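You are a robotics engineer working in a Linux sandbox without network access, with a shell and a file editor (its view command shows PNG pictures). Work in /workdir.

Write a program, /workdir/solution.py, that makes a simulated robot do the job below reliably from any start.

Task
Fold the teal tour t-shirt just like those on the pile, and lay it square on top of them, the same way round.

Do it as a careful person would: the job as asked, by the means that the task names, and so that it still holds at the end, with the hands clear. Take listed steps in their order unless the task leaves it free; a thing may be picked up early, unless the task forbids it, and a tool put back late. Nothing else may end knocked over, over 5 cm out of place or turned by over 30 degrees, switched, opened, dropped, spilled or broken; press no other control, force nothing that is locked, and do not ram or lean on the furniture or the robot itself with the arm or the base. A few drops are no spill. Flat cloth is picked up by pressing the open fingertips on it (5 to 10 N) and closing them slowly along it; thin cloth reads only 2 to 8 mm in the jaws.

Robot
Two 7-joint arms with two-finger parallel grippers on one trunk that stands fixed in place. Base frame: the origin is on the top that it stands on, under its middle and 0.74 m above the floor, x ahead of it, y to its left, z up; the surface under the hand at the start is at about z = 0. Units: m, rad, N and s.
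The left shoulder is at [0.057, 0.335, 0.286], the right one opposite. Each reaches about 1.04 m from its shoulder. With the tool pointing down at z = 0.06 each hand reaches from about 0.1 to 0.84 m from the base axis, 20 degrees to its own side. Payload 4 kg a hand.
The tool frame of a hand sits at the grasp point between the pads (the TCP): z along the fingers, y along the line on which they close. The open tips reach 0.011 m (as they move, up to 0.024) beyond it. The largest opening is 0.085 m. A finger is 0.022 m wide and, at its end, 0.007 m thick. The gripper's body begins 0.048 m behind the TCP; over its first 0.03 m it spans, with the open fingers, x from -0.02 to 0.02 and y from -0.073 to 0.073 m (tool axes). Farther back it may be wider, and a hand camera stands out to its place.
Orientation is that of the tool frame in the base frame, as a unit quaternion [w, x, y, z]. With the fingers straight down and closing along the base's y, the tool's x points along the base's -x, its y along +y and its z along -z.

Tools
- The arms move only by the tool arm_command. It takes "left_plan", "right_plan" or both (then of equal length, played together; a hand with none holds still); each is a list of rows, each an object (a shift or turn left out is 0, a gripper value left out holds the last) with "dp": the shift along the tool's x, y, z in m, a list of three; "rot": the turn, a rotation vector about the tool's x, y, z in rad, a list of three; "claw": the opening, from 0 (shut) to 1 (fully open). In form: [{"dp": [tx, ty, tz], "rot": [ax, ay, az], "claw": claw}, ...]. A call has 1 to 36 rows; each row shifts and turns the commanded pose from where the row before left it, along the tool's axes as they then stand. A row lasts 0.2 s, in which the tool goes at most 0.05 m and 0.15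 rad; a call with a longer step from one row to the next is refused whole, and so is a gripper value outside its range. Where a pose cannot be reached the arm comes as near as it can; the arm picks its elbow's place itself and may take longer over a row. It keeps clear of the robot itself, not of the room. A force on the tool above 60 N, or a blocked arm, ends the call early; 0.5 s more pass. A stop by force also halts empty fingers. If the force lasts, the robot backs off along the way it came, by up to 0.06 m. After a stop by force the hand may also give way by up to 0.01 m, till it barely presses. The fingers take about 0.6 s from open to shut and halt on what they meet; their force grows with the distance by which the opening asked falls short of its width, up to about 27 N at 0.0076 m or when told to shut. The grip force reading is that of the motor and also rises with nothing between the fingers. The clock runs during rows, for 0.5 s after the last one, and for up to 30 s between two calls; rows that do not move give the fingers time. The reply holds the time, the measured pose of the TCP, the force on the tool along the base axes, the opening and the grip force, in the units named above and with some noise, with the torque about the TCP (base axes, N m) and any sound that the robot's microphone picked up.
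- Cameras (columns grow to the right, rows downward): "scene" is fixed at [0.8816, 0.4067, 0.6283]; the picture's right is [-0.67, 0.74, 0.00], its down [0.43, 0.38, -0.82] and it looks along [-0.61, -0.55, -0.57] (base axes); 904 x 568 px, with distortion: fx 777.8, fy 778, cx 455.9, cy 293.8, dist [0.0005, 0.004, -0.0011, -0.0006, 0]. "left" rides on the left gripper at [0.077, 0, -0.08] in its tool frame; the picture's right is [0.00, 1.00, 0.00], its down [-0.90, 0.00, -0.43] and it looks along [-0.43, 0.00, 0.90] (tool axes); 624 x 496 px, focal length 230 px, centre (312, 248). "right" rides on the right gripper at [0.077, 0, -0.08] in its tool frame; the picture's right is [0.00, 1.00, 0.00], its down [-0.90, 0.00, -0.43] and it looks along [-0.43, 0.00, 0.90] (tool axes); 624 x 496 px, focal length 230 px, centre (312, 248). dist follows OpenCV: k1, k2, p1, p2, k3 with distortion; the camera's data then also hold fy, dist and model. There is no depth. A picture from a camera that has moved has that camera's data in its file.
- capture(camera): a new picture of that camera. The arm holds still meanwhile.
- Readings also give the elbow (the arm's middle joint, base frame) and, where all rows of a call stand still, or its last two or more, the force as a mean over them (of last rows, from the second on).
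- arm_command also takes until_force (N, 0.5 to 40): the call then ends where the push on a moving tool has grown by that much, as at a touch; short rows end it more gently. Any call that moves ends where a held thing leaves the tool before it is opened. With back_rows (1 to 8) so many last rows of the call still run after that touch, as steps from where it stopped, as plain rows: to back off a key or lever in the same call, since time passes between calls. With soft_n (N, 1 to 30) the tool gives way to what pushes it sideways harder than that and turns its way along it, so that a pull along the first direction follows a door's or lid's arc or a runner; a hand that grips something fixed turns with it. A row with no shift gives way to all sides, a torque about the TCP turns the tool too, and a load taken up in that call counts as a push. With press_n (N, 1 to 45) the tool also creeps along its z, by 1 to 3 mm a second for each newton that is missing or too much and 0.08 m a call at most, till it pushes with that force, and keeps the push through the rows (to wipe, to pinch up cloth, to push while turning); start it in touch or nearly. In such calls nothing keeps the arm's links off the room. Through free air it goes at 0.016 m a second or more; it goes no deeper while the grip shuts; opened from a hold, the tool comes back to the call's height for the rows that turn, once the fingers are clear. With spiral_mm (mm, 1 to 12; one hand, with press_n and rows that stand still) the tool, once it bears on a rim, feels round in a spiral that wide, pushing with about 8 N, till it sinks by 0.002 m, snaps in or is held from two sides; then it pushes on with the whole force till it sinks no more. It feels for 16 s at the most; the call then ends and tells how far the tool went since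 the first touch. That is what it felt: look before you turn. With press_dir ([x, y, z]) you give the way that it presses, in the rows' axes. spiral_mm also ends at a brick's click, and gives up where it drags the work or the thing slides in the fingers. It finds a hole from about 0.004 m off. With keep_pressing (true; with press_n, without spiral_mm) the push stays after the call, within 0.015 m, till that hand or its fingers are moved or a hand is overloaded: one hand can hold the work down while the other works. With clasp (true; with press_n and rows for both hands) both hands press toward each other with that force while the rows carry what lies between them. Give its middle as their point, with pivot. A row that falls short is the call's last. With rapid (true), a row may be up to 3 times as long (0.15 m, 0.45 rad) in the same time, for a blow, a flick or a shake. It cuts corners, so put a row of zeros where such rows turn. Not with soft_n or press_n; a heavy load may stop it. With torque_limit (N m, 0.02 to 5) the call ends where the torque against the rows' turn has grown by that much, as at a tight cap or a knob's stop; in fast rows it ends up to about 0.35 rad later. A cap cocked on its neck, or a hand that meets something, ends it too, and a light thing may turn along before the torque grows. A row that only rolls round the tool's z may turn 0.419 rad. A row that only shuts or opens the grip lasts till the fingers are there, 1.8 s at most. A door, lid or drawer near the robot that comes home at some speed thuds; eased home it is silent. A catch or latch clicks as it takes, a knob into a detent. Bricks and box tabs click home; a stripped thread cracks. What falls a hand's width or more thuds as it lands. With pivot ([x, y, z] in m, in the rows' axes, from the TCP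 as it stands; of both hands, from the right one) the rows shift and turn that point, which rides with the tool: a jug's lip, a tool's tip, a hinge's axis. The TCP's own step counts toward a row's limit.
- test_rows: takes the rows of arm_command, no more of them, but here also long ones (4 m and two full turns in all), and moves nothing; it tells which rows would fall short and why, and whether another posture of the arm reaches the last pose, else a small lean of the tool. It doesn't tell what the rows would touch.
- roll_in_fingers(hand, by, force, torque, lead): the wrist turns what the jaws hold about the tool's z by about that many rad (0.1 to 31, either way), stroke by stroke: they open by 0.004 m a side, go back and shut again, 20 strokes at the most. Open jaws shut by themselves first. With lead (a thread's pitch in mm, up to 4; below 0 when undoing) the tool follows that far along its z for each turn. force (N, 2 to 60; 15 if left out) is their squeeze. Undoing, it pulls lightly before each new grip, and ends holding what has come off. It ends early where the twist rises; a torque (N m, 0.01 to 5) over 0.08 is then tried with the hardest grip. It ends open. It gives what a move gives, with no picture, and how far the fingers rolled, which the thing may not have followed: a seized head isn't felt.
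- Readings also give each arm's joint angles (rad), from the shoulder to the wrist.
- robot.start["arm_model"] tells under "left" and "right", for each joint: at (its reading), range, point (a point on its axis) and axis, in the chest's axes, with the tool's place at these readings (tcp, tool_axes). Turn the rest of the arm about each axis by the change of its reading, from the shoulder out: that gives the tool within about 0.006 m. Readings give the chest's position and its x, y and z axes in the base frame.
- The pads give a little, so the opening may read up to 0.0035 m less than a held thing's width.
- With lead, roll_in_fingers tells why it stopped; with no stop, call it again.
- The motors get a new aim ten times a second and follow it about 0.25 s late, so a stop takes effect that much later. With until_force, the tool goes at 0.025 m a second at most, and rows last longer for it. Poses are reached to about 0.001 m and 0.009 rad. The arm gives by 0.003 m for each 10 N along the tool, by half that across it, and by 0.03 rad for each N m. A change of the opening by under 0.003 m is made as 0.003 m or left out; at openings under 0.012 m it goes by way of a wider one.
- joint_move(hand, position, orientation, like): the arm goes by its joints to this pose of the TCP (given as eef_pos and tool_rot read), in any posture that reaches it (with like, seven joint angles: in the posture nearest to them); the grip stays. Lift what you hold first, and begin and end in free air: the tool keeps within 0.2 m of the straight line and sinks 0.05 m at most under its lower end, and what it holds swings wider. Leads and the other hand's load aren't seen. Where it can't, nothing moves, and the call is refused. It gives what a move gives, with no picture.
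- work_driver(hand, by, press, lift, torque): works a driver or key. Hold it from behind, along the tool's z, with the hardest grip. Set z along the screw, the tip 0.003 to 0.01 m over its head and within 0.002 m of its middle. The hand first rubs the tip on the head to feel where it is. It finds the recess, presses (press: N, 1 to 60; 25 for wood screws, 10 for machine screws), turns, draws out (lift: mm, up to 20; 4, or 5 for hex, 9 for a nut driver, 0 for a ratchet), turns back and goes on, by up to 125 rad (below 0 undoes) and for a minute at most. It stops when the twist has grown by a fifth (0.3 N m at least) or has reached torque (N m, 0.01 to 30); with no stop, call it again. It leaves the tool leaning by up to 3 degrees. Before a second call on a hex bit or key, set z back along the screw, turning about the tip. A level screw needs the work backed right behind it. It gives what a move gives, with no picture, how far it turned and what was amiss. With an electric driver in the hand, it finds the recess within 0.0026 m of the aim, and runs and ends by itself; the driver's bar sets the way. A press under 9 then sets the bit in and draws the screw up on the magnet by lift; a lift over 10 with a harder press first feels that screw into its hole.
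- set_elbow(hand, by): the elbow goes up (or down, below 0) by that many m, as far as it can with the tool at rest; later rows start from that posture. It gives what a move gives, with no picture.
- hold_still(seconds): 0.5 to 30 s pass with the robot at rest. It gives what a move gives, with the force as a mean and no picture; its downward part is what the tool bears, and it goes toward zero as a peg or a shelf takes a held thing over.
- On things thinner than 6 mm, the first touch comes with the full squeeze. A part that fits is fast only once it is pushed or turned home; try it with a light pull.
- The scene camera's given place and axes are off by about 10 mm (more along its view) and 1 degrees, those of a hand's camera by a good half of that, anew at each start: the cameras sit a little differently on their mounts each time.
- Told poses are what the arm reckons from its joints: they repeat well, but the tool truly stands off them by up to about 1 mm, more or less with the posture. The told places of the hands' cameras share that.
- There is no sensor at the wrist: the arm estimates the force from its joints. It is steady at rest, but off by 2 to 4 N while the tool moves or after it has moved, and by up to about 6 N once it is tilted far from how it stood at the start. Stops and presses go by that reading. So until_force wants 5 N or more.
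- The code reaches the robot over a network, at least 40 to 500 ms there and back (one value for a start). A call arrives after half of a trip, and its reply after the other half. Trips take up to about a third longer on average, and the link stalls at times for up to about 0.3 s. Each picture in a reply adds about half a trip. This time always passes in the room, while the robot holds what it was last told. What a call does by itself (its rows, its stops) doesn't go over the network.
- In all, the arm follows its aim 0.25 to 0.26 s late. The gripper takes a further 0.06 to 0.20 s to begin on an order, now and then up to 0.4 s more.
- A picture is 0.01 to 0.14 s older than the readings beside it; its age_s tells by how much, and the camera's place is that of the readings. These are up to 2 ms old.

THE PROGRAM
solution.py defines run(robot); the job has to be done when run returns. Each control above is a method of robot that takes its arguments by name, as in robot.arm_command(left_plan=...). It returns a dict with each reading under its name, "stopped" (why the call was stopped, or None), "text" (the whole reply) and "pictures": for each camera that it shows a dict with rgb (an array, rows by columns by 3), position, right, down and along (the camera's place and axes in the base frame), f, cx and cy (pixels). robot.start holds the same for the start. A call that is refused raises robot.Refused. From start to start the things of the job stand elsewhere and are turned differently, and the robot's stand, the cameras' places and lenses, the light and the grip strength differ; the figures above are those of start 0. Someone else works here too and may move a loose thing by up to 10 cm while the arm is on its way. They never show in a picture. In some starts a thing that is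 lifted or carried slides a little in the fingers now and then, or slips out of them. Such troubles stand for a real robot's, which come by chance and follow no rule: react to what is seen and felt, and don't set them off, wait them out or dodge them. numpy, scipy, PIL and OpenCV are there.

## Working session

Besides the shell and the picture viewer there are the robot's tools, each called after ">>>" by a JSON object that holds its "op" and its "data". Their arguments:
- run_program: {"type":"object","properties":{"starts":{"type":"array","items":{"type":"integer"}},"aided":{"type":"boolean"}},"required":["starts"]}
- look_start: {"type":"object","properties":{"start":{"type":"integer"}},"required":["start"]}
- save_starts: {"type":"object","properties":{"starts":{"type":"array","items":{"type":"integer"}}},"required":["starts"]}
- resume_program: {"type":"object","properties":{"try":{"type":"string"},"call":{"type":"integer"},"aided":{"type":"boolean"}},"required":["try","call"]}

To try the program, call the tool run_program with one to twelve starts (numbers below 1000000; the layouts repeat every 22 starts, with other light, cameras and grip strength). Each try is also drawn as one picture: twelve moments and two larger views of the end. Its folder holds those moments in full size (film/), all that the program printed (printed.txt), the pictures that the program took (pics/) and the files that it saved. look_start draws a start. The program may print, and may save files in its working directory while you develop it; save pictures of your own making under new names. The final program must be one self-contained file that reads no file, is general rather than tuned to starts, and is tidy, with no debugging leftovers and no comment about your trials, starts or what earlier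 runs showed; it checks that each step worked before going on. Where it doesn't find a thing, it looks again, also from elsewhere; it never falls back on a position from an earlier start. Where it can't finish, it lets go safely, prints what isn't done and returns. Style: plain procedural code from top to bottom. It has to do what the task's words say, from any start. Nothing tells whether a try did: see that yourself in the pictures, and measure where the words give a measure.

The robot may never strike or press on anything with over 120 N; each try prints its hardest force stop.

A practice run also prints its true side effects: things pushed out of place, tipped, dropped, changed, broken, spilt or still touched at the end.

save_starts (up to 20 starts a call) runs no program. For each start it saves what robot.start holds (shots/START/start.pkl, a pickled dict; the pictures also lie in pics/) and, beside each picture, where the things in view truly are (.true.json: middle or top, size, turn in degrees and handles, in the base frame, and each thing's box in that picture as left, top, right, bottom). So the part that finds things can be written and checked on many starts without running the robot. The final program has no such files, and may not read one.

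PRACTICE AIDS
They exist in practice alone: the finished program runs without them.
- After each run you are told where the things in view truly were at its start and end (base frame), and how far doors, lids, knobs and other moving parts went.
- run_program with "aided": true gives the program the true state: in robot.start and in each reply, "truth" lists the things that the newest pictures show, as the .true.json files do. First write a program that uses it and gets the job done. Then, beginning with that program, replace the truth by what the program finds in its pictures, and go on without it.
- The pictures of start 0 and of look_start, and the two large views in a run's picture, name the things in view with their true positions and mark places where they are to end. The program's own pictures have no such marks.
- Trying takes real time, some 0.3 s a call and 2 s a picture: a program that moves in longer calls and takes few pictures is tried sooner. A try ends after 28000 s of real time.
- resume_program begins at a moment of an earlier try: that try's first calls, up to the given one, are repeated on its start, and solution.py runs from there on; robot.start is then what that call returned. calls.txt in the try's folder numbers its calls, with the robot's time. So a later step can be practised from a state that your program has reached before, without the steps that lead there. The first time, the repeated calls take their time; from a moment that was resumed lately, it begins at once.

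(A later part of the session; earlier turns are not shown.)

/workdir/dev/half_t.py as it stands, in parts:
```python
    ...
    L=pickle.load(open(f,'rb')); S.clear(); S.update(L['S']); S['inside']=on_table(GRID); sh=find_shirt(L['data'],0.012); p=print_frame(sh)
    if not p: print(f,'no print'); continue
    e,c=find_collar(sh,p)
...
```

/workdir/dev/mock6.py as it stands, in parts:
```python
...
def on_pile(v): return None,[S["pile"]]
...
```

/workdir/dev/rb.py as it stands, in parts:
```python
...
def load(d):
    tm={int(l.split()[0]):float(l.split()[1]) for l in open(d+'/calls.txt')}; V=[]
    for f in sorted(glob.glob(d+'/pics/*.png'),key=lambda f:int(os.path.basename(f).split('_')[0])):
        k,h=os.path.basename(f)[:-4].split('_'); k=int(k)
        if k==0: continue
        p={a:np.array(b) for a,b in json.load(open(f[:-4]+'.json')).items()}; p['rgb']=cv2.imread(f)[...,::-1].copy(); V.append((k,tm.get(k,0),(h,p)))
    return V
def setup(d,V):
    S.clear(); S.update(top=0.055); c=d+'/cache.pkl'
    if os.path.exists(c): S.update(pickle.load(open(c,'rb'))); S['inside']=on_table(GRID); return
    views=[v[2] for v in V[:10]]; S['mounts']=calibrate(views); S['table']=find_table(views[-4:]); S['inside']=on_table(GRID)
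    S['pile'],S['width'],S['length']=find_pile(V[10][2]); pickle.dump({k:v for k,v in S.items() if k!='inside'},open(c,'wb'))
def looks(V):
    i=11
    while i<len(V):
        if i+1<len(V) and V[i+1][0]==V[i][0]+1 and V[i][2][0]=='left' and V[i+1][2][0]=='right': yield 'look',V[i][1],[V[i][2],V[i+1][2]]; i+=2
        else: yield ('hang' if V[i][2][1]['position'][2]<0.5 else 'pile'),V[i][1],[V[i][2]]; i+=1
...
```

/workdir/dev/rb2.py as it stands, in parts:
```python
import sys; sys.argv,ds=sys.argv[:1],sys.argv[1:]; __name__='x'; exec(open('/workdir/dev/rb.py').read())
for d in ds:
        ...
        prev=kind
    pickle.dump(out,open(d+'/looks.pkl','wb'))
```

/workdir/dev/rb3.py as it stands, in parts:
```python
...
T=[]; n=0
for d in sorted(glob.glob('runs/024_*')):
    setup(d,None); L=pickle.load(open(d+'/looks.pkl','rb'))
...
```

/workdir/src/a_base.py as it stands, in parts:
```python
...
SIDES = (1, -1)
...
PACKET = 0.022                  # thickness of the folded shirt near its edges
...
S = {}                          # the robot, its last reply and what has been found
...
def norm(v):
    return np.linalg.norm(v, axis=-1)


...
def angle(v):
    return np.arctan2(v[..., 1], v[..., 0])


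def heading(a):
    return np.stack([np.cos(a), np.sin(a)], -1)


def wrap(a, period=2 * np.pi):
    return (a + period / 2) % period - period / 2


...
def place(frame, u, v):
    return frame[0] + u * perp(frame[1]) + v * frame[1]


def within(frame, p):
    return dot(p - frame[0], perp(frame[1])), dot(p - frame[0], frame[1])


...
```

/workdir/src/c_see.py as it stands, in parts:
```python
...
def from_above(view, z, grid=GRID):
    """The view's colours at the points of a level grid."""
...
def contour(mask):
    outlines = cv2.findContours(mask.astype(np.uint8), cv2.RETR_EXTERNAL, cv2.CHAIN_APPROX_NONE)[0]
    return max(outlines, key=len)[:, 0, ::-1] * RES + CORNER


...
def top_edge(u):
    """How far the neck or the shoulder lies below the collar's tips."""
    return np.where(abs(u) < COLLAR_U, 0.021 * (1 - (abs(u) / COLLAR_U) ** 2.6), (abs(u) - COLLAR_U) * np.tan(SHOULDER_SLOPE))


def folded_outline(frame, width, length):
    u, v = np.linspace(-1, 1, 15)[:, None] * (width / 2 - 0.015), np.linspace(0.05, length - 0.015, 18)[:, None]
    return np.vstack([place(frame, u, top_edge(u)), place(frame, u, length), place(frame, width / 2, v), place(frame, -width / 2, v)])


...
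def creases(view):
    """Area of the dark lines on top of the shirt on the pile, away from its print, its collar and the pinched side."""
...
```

```bash
cd /workdir; cat dev/rb.py; python - <<'E'
import cv2,glob,numpy as np
ims=[]
for s in (400,402,403,404,405,406,408):
    f=cv2.imread(f'runs/024_start{s}/film.png'); print(f.shape)
    h=f.shape[0]
    ims.append(f)
cv2.imwrite('pics/f0.png',ims[0])
E
```

```text
# rebuild looks from a tidy run's pictures
import sys,glob,json,re,os,pickle
exec(''.join(open('/workdir/src/%s.py'%n).read() for n in('a_base','b_move','c_see','d_plan','e_steps')))
def load(d):
    tm={int(l.split()[0]):float(l.split()[1]) for l in open(d+'/calls.txt')}; V=[]
    for f in sorted(glob.glob(d+'/pics/*.png'),key=lambda f:int(os.path.basename(f).split('_')[0])):
        k,h=os.path.basename(f)[:-4].split('_'); k=int(k)
        if k==0: continue
        p={a:np.array(b) for a,b in json.load(open(f[:-4]+'.json')).items()}; p['rgb']=cv2.imread(f)[...,::-1].copy(); V.append((k,tm.get(k,0),(h,p)))
    return V
def setup(d,V):
    S.clear(); S.update(top=0.055); c=d+'/cache.pkl'
    if os.path.exists(c): S.update(pickle.load(open(c,'rb'))); S['inside']=on_table(GRID); return
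    views=[v[2] for v in V[:10]]; S['mounts']=calibrate(views); S['table']=find_table(views[-4:]); S['inside']=on_table(GRID)
    S['pile'],S['width'],S['length']=find_pile(V[10][2]); pickle.dump({k:v for k,v in S.items() if k!='inside'},open(c,'wb'))
def looks(V):
    i=11
    while i<len(V):
        if i+1<len(V) and V[i+1][0]==V[i][0]+1 and V[i][2][0]=='left' and V[i+1][2][0]=='right': yield 'look',V[i][1],[V[i][2],V[i+1][2]]; i+=2
        else: yield ('hang' if V[i][2][1]['position'][2]<0.5 else 'pile'),V[i][1],[V[i][2]]; i+=1
if __name__=='__main__':
  for d in sys.argv[1:]:
    V=load(d); setup(d,V); T=[]; st=[(float(m.group(1)),m.group(2)) for m in re.finditer(r'over at (\d+) s: (.*)',open(d+'/printed.txt').read())]
    g=GRID[60:450:2,140:600:2]
    for kind,t,views in looks(V):
        if kind!='look': continue
        ims=[from_above(v,0.006,g) for v in views]; a=(g[...,1]>np.mean([v[1]['position'][1] for v in views]))[...,None]
        im=np.uint8(np.clip(np.where(a,ims[0],ims[1]),0,255))[::-1,::-1,::-1].copy(); why=[w for s,w in st if 0<=s-t<12]
        cv2.putText(im,'%d'%t,(2,13),0,0.5,(0,255,255),2)
        if why: cv2.putText(im,why[0][4:34],(2,188),0,0.42,(0,0,255),1)
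        T.append(im)
    T+=[T[0]*0]*(-len(T)%8); cv2.imwrite('pics/s%s.png'%d.split('start')[1],np.vstack([np.hstack(T[i:i+8]) for i in range(0,len(T),8)]))
(1000, 1280, 3)
(1000, 1280, 3)
(1000, 1280, 3)
(1000, 1280, 3)
(1000, 1280, 3)
(1000, 1280, 3)
(1000, 1280, 3)
```

```bash
cd /workdir; cat > dev/rb4.py <<'E'
import sys; __name__='x'; exec(open('/workdir/dev/rb.py').read())
T=[]
for d in sorted(glob.glob('runs/024_*')):
    setup(d,None); L=pickle.load(open(d+'/looks.pkl','rb'))
    for i,r in enumerate(L):
        if r['kind']!='half': continue
        S['pile']=r['pile']
        fr=r.get('print')
        if not fr: print(d[-3:],r['t'],'no print'); continue
        c=r['c']; across,(u,v)=np.linspace(-0.14,0.14,15),within(fr,r['points'])
        slant,length=np.polyfit(across,[v[abs(u-at)<0.01].max(initial=0) for at in across],1)
        down=heading(angle(fr[1])-np.arctan(slant)); ln=(place(fr,0,length)-c[:2])@down
        vv,uu=np.meshgrid(np.arange(-0.06,0.48,0.003),np.arange(-0.39,0.39,0.003),indexing='ij'); g=place(fr,uu[...,None],vv[...,None])
        k=int(np.argmin([norm(w[1]['position'][:2]-place(fr,0,0.1)) for w in r['views']]))
        im=np.uint8(np.clip(from_above(r['views'][k],0.012,g),0,255))[...,::-1].copy()
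        cv2.putText(im,'%s %d next %s'%(d[-3:],r['t'],r['next']),(2,11),0,0.45,(0,255,255),1)
        cv2.putText(im,'m%.1f s%.2f sl%.2f dL%d'%(1e3*r['mis'],min(c[3:5]),slant,1e3*(ln-S['length'])),(2,174),0,0.45,(255,255,255),1); T.append(im)
        print(d[-3:],int(r['t']),'m%.1f s%.2f sl%.2f dL%d'%(1e3*r['mis'],min(c[3:5]),slant,1e3*(ln-S['length'])),r['next'])
T+=[T[0]*0]*(-len(T)%7); cv2.imwrite('pics/t2.png',np.vstack([np.hstack(T[i:i+7]) for i in range(0,len(T),7)]))
E
time python dev/rb4.py
```

```text
400 422 m1.8 s0.55 sl0.03 dL33 pile
400 473 m1.5 s0.50 sl-0.02 dL28 pile
400 493 m1.5 s0.50 sl-0.02 dL28 hang
400 723 m6.0 s0.19 sl-0.05 dL-16 look
400 0 m1.9 s0.24 sl0.02 dL-16 pile
401 353 m2.5 s0.44 sl-0.07 dL7 pile
401 443.7 no print
401 1730.9 no print
401 1905 m3.1 s-0.01 sl-0.02 dL-43 look
401 2531 m2.4 s0.01 sl-0.10 dL-38 look
401 2738 m3.0 s0.13 sl-1.29 dL-1 look
402 0 m1.2 s0.46 sl0.01 dL11 pile
403 548 m3.9 s0.37 sl0.00 dL3 pile
404 348.7 no print
404 1217.3 no print
404 1511.4 no print
404 1676 m1.8 s0.46 sl0.01 dL5 pile
404 1762.5 no print
404 2886 m2.1 s0.50 sl0.07 dL33 look
404 0 m3.3 s0.41 sl0.03 dL-5 pile
405 501 m1.9 s0.50 sl0.06 dL11 pile
405 579.5 no print
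405 1351.5 no print
405 1664 m2.7 s-0.02 sl0.06 dL-18 look
405 1892 m2.5 s0.26 sl0.05 dL-11 pile
405 1964.3 no print
405 0 m1.5 s0.43 sl0.05 dL-2 pile
406 0 m2.2 s0.37 sl0.04 dL-5 pile
407 769 m1.5 s0.47 sl0.08 dL26 pile
407 836 m2.1 s0.47 sl0.11 dL21 pile
407 856 m2.2 s0.46 sl0.11 dL20 pile
407 1172.3 no print
407 1498.3 no print
407 2673 m2.0 s0.32 sl0.17 dL7 pile
407 2696 m2.1 s0.36 sl0.16 dL7 pile
407 2847 m26.4 s-0.11 sl0.49 dL-317 look
407 3187.3 no print
408 638 m1.5 s0.35 sl0.01 dL-11 pile
408 723.6 no print
408 1154 m1.0 s0.34 sl0.11 dL5 pile
408 1240.2 no print
408 0 m1.0 s0.42 sl0.03 dL-3 pile
409 429 m1.8 s0.49 sl0.03 dL8 pile
409 524.9 no print
409 1564 m2.0 s0.48 sl0.02 dL10 pile
409 1654.1 no print
409 1966.0 no print
409 2082.7 no print
409 2123.1 no print
409 2161.9 no print
409 2202.2 no print
409 2239.8 no print
409 2280.7 no print
409 2322.1 no print
409 2361.8 no print
409 2400.4 no print
409 2439.1 no print
409 2478.2 no print
409 2517.1 no print
409 2556.5 no print
409 2595.6 no print
409 0 no print
409 0 no print
409 0 no print
410 1573 m2.5 s0.49 sl0.09 dL0 pile
410 1646.7 no print
410 2873.2 no print
410 3009.9 no print
410 0 m5.4 s0.26 sl0.04 dL-21 None
411 856.9 no print
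411 1084 m1.9 s0.51 sl-0.02 dL8 pile
411 1189.8 no print
411 1531 m4.5 s0.38 sl-0.03 dL2 look
411 1752 m2.0 s0.35 sl-0.06 dL-4 pile
411 1837.2 no print
411 2356.8 no print
411 2573 m3.2 s0.38 sl-0.08 dL15 look
411 3148.7 no print
411 0 m5.8 s0.33 sl-0.06 dL-16 pile
real	0m1.506s
user	0m1.127s
sys	0m0.511s
```

View /workdir/pics/t2.png

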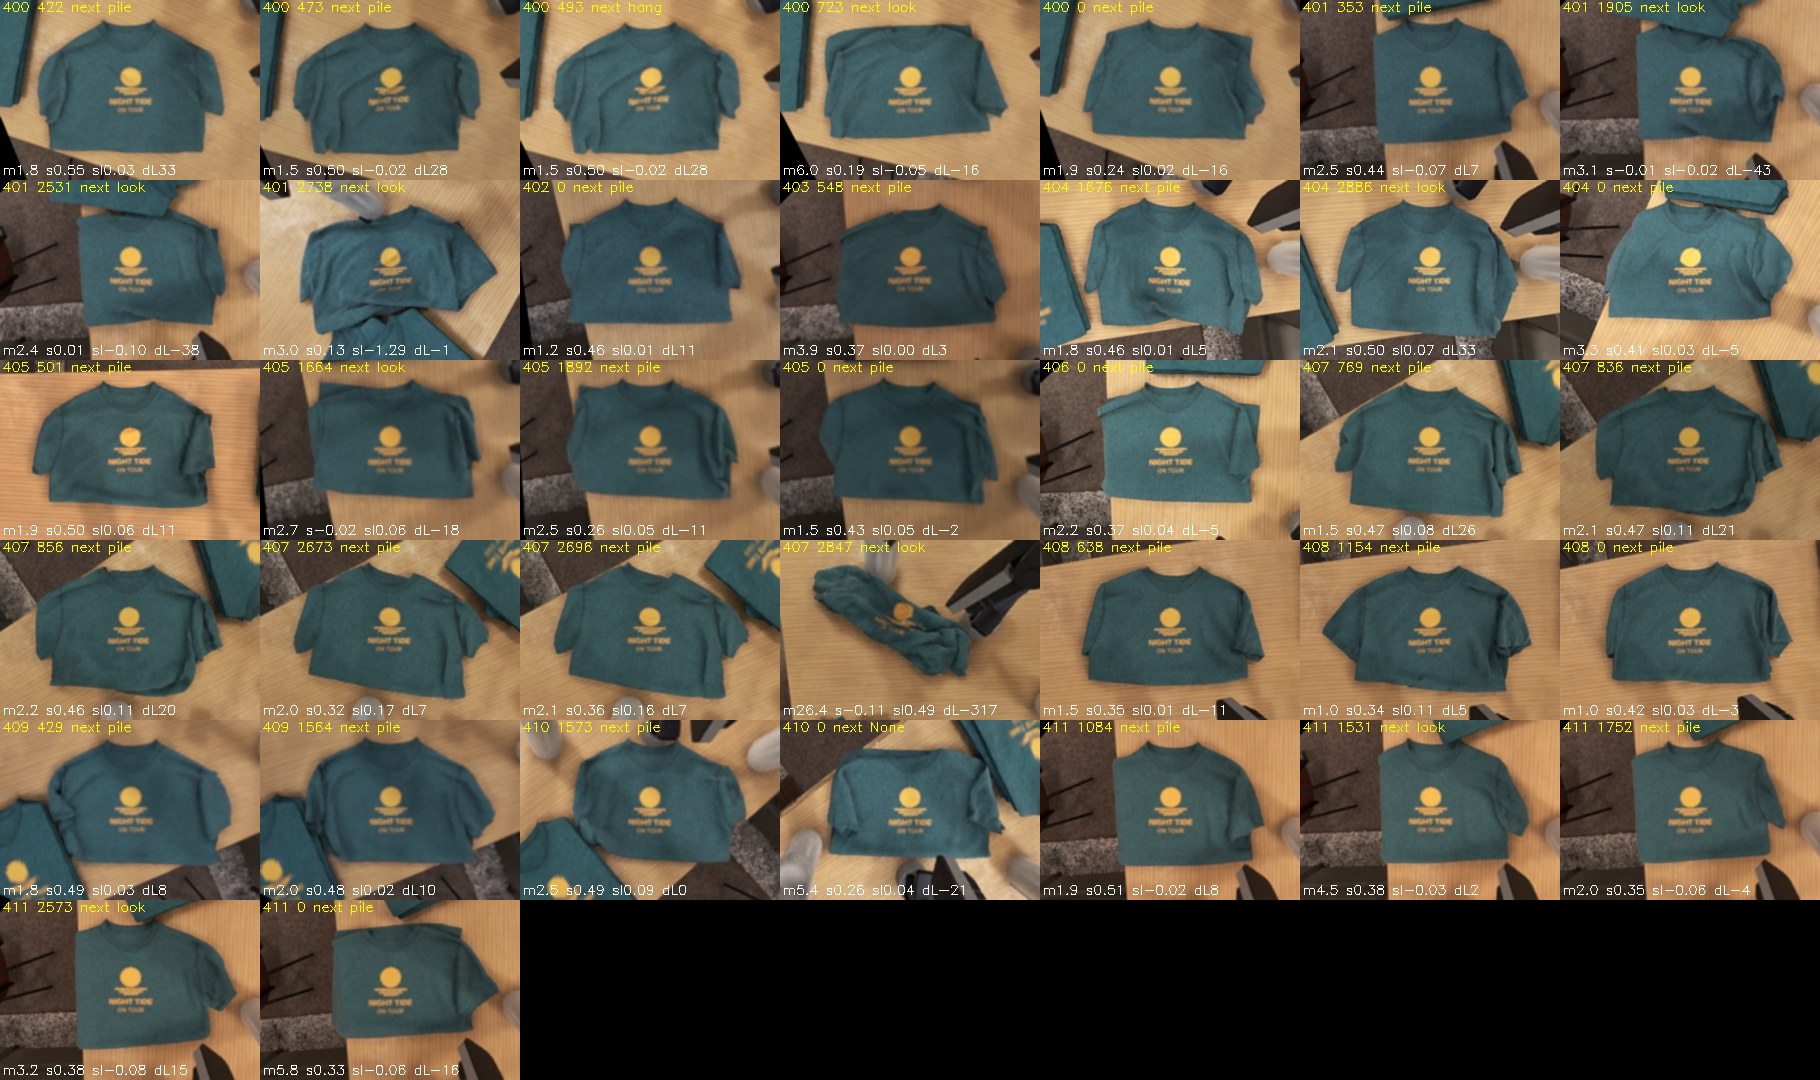

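```bash
cd /workdir; cat > dev/rb5.py <<'E'
import sys; __name__='x'; exec(open('/workdir/dev/rb.py').read())
T=[]; K=[]
for d in sorted(glob.glob('runs/024_*')):
    setup(d,None); L=pickle.load(open(d+'/looks.pkl','rb'))
    for i,r in enumerate(L):
        if r['kind']!='pile': continue
        # check view: a pile view that follows a halved look with print (maybe with a fetch view between)
        j=i-1
        while j>=0 and L[j]['kind']=='pile': j-=1
        if not (L[j]['kind']=='half' and L[j].get('print')): continue
        pile=L[j]['pile'] if j==i-1 else r['pile']; S['pile']=pile; view=r['views'][0]
        mask,prints=on_pile(view)
        u,v=within(pile,contour(ndi.binary_opening(mask,iterations=2)))
        rows,columns=np.linspace(0.06,S["length"]-0.02,15),np.linspace(-0.12,0.12,15)
        beyond = np.array([[np.max(side * u[abs(v - at) < 0.009], initial=0) - S["width"] / 2 for at in rows] for side in SIDES]
                      + [[np.max(v[abs(u - at) < 0.005], initial=0) - S["length"] for at in columns],
                         [np.max((top_edge(u) - v)[abs(u - at) < 0.005], initial=-1) for at in columns]])
        edges=np.median(beyond,1); over=edges.reshape(2,2).sum(1)-0.005
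        pr=[(np.round(1e3*np.array(within(pile,f[0]))).astype(int).tolist(),round(float(wrap(angle(f[1])-angle(pile[1]))),2)) for f in prints]
        vv,uu=np.meshgrid(np.arange(-0.07,0.43,0.0018),np.arange(-0.22,0.22,0.0018),indexing='ij'); g=place(pile,uu[...,None],vv[...,None])
        im=np.uint8(np.clip(from_above(view,S['top']+PACKET,g),0,255))[...,::-1].copy()
        for P in folded_outline(pile,S['width'],S['length']):
            a,b=within(pile,P); cv2.circle(im,(int((a+0.22)/0.0018),int((b+0.07)/0.0018)),1,(0,0,255),-1)
        cv2.putText(im,'%s %d'%(d[-3:],r['t']),(2,11),0,0.45,(0,255,255),1)
        s='e%s b%d s%d c%.1f'%(np.round(1e3*edges).astype(int).tolist(),1e3*beyond.max(),1e3*(beyond.max(1)-edges).max(),1e4*creases(view))
        cv2.putText(im,s.replace(', ',','),(2,272),0,0.42,(255,255,255),1); T.append(im); print(d[-3:],int(r['t']),s,pr,np.round(1e3*over))
T+=[T[0]*0]*(-len(T)%7); cv2.imwrite('pics/t3.png',np.vstack([np.hstack(T[i:i+7]) for i in range(0,len(T),7)]))
E
time python dev/rb5.py
```

```text
400 464 e[-3, -8, -10, -5] b0 s4 c0.0 [([3, 7], -0.01)] [-16. -20.]
400 484 e[-3, -8, -9, -6] b-1 s5 c0.0 [([3, 8], -0.01)] [-17. -21.]
400 0 e[41, -52, -3, -16] b42 s16 c1.2 [([47, 15], 0.0)] [-16. -23.]
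400 0 e[5, -4, -7, -4] b10 s7 c0.1 [([8, -2], -0.03)] [ -3. -15.]
400 0 e[-32, 34, -11, -4] b37 s16 c0.4 [([-35, -5], -0.0)] [ -3. -19.]
401 429 e[4, -9, 5, 2] b8 s3 c3.5 [([3, 1], -0.07)] [-9.  2.]
402 0 e[6, 7, 8, 8] b18 s10 c0.0 [([-1, -7], 0.04)] [ 9. 11.]
403 0 e[73, -84, -5, -20] b75 s23 c0.8 [([71, 12], 0.03)] [-17. -30.]
403 0 e[-1, 12, -1, 8] b14 s7 c0.1 [([9, -22], -0.06)] [6. 2.]
403 0 e[-70, 81, 15, -13] b85 s20 c0.6 [([-73, -3], -0.0)] [ 6. -2.]
404 1749 e[4, 8, 2, -2] b23 s24 c0.4 [([13, -8], -0.08)] [ 7. -4.]
404 0 e[7, 12, 3, -3] b13 s14 c0.4 [([14, 2], 0.0)] [14. -5.]
405 571 e[5, 13, 7, 0] b27 s19 c0.1 [([-3, -8], 0.13)] [14.  3.]
405 1955 e[3, 14, -1, 3] b30 s15 c0.5 [([8, 4], 0.07)] [13. -3.]
405 0 e[6, 10, 1, 3] b17 s7 c0.3 [([6, 0], 0.08)] [11. -1.]
406 0 e[4, 16, 4, -4] b19 s5 c0.1 [([-5, 2], 0.06)] [15. -4.]
407 782 e[150, -5, -9, -7] b149 s4 c0.0 [([1, 8], -0.01)] [140. -21.]
407 820 e[150, -5, -9, -6] b149 s3 c0.0 [([-1, 8], -0.0)] [140. -20.]
407 848 e[150, -5, -10, -6] b149 s3 c0.0 [([0, 7], -0.0)] [140. -21.]
407 868 e[150, -5, -9, -6] b149 s3 c0.0 [([0, 8], -0.0)] [140. -20.]
407 2684 e[-4, 66, -8, -3] b101 s55 c0.0 [([1, 8], 0.0)] [ 58. -16.]
407 2705 e[-3, 64, -9, -3] b102 s57 c0.0 [([2, 8], -0.01)] [ 56. -17.]
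408 713 e[7, 19, 6, -6] b25 s8 c0.0 [([-6, -13], 0.04)] [21. -5.]
408 1227 e[3, 19, 10, -1] b26 s13 c1.1 [([-4, -19], 0.09)] [17.  3.]
408 0 e[3, 15, 10, -5] b23 s13 c0.0 [([-7, -1], 0.07)] [13. -0.]
409 448 e[149, -6, -10, -6] b149 s6 c0.0 [([1, 8], -0.01)] [138. -21.]
409 518 e[10, 15, 9, 4] b17 s4 c0.0 [([3, -3], 0.04)] [20.  8.]
409 1579 e[150, -6, -10, -5] b149 s10 c0.0 [([2, 8], -0.01)] [139. -20.]
409 1642 e[9, 13, 5, 3] b15 s8 c3.1 [([12, 0], -0.0)] [17.  4.]
410 1636 e[4, 23, 1, 3] b29 s8 c0.3 [([4, 2], 0.08)] [22. -2.]
411 1120 e[141, -137, -225, -24] b149 s216 c0.0 [([122, 1], 0.13)] [  -1. -254.]
411 1181 e[4, -5, 2, -1] b7 s4 c4.9 [([-12, -8], 0.03)] [-5. -3.]
411 1827 e[3, -5, -7, 4] b18 s14 c3.2 [([9, -10], -0.08)] [-8. -8.]
411 0 e[-126, 121, -54, -7] b132 s44 c5.8 [([-113, 1], -0.09)] [-10. -66.]
real	0m6.697s
user	0m5.837s
sys	0m0.646s
```

View /workdir/pics/t3.png

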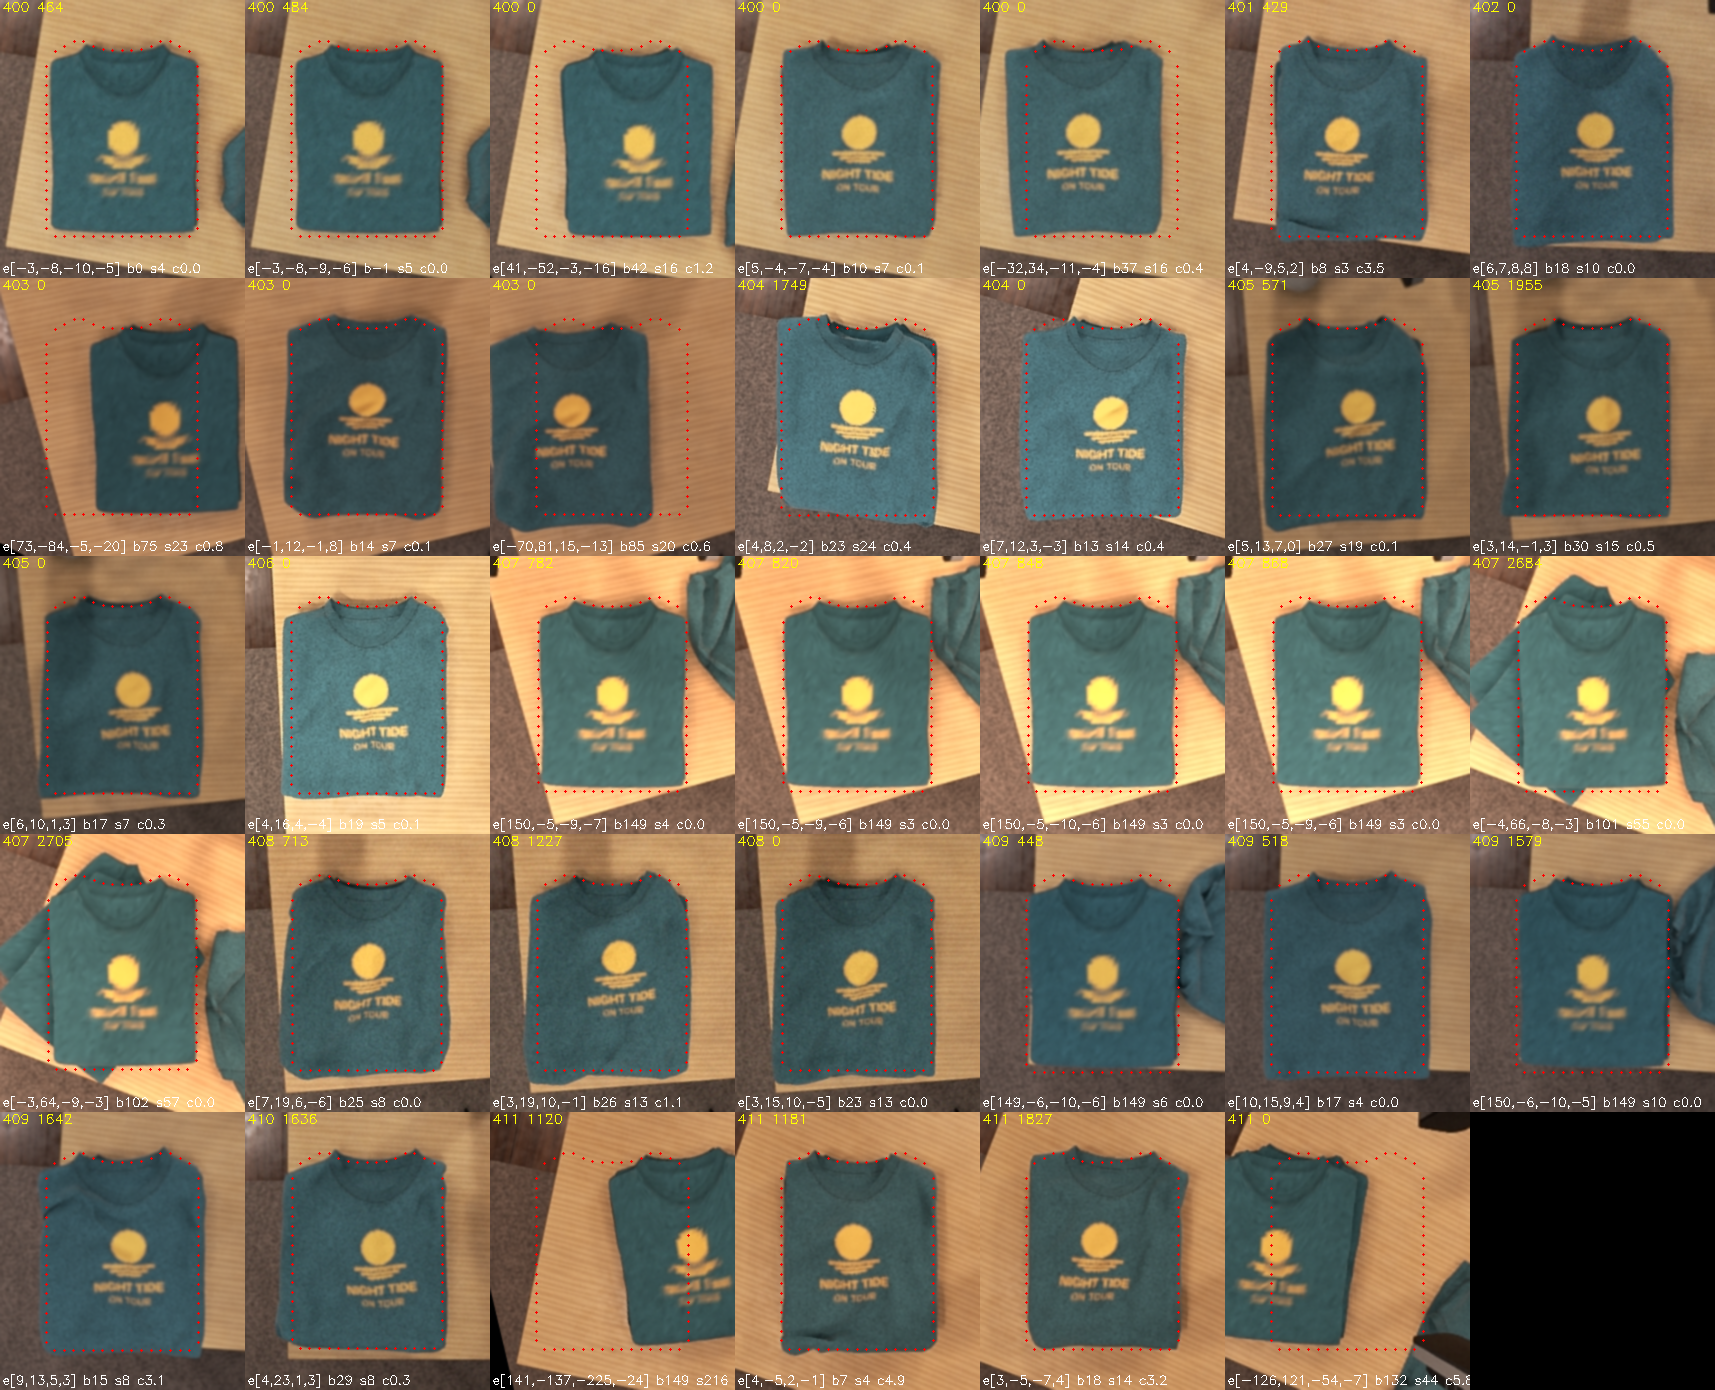

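```bash
cd /workdir; for d in runs/021_*; do echo $d $(grep -c '== lay_between' $d/log.txt) $(grep -c 'SPREAD' $d/log.txt) $(grep -c '== stack' $d/log.txt) $(grep -c 'CHECK passed' $d/log.txt); done; cat runs/024_start407/printed.txt; cat runs/024_start401/printed.txt; cat runs/024_start410/printed.txt; head -5 runs/024_start407/calls.txt; wc -l runs/024_start407/calls.txt
```

```text
runs/021_start135 7 2 1 1
runs/021_start136 6 2 2 2
runs/021_start138 7 4 3 2
runs/021_start139 9 1 1 1
runs/021_start141 10 1 1 1
runs/021_start142 4 2 2 1
runs/021_start143 7 2 2 1
runs/021_start144 10 2 1 1
runs/021_start148 9 2 1 1
runs/021_start149 7 1 1 1
runs/021_start151 10 2 2 0
runs/021_start329 9 2 1 0
Starting over at 353 s: the collar does not come to lie open
Starting over at 369 s: stopped in row 3 (right hand): the held thing left the tool; the commanded pose is now the measured one
Starting over at 715 s: the fold across is not in its place
Starting over at 1015 s: the collar does not come to lie open
Starting over at 1326 s: the collar does not come to lie open
Starting over at 1449 s: the cloth slipped out of the fingers
Starting over at 1524 s: stopped in row 2 (left hand): the held thing left the tool; the commanded pose is now the measured one
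Starting over at 1560 s: the cloth slipped out of the fingers
Starting over at 1641 s: the cloth slipped out of the fingers
Starting over at 1670 s: stopped in row 3 (left hand): the held thing left the tool; the commanded pose is now the measured one
Starting over at 1751 s: the cloth slipped out of the fingers
Starting over at 1777 s: stopped in row 16 (left hand): the force on the tool passed its limit at 60 N (the readings are from after the stop); the commanded pose is now the measured one
Starting over at 1802 s: stopped in row 16 (left hand): the force on the tool passed its limit at 60 N (the readings are from after the stop); the commanded pose is now the measured one
Starting over at 1834 s: the cloth slipped out of the fingers
Starting over at 1865 s: the fingers caught too little cloth
Starting over at 1888 s: stopped in row 11 (left hand): the force on the tool passed its limit at 60 N (the readings are from after the stop); the commanded pose is now the measured one
Starting over at 2015 s: stopped in row 9 (right hand): the force on the tool passed its limit at 67 N (the readings are from after the stop); the commanded pose is now the measured one
Starting over at 2279 s: the collar does not come to lie open
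Starting over at 2486 s: the collar does not lie open, or the fold across is not straight
Starting over at 2640 s: the collar does not lie open, or the fold across is not straight
Starting over at 2952 s: the collar does not come to lie open
The shirt is not folded neatly on the pile: stopped in row 10 (right hand): the held thing left the tool; the commanded pose is now the measured one
Starting over at 341 s: the folded shirt is not smooth
Starting over at 627 s: the collar does not come to lie open
Starting over at 917 s: the collar does not come to lie open
Starting over at 963 s: stopped in row 12 (left hand): the held thing left the tool; the commanded pose is now the measured one
Starting over at 990 s: stopped in row 2 (left hand): the held thing left the tool; the commanded pose is now the measured one
Starting over at 1320 s: the collar does not come to lie open
Starting over at 1362 s: the shirt does not hang down to the table
Starting over at 1579 s: the print does not lie on top
Starting over at 1728 s: the collar does not lie open, or the fold across is not straight
Starting over at 2021 s: the collar does not come to lie open
Starting over at 2041 s: stopped in row 2 (right hand): the held thing left the tool; the commanded pose is now the measured one
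Starting over at 2322 s: the collar does not lie open, or the fold across is not straight
Starting over at 2542 s: the collar does not lie open, or the fold across is not straight
Starting over at 2863 s: the collar does not come to lie open
The shirt is not folded neatly on the pile: stopped in row 3 (right hand): the held thing left the tool; the commanded pose is now the measured one
Starting over at 333 s: the collar does not come to lie open
Starting over at 524 s: stopped in row 3 (left hand): the held thing left the tool; the commanded pose is now the measured one
Starting over at 793 s: the collar does not come to lie open
Starting over at 1072 s: the collar does not come to lie open
Starting over at 1185 s: the cloth slipped out of the fingers
Starting over at 1473 s: the shirt does not match the pile in size and edges
Starting over at 1762 s: the collar does not come to lie open
Starting over at 2069 s: the collar does not come to lie open
Starting over at 2371 s: the collar does not come to lie open
Starting over at 2692 s: the collar does not come to lie open
Starting over at 2750 s: the shirt does not hang down to the table
Starting over at 2790 s: stopped in row 5 (left hand): the arm was blocked; the commanded pose is now the measured one
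Starting over at 2792 s: stopped in row 1 (left hand): the arm was blocked; the commanded pose is now the measured one
The shirt is not folded neatly on the pile: the collar does not lie open, or the fold across is not straight
1 3.4 s joint_move
2 14.3 s joint_move
3 14.3 s capture
4 14.5 s capture
5 22.4 s joint_move
1123 runs/024_start407/calls.txt
```

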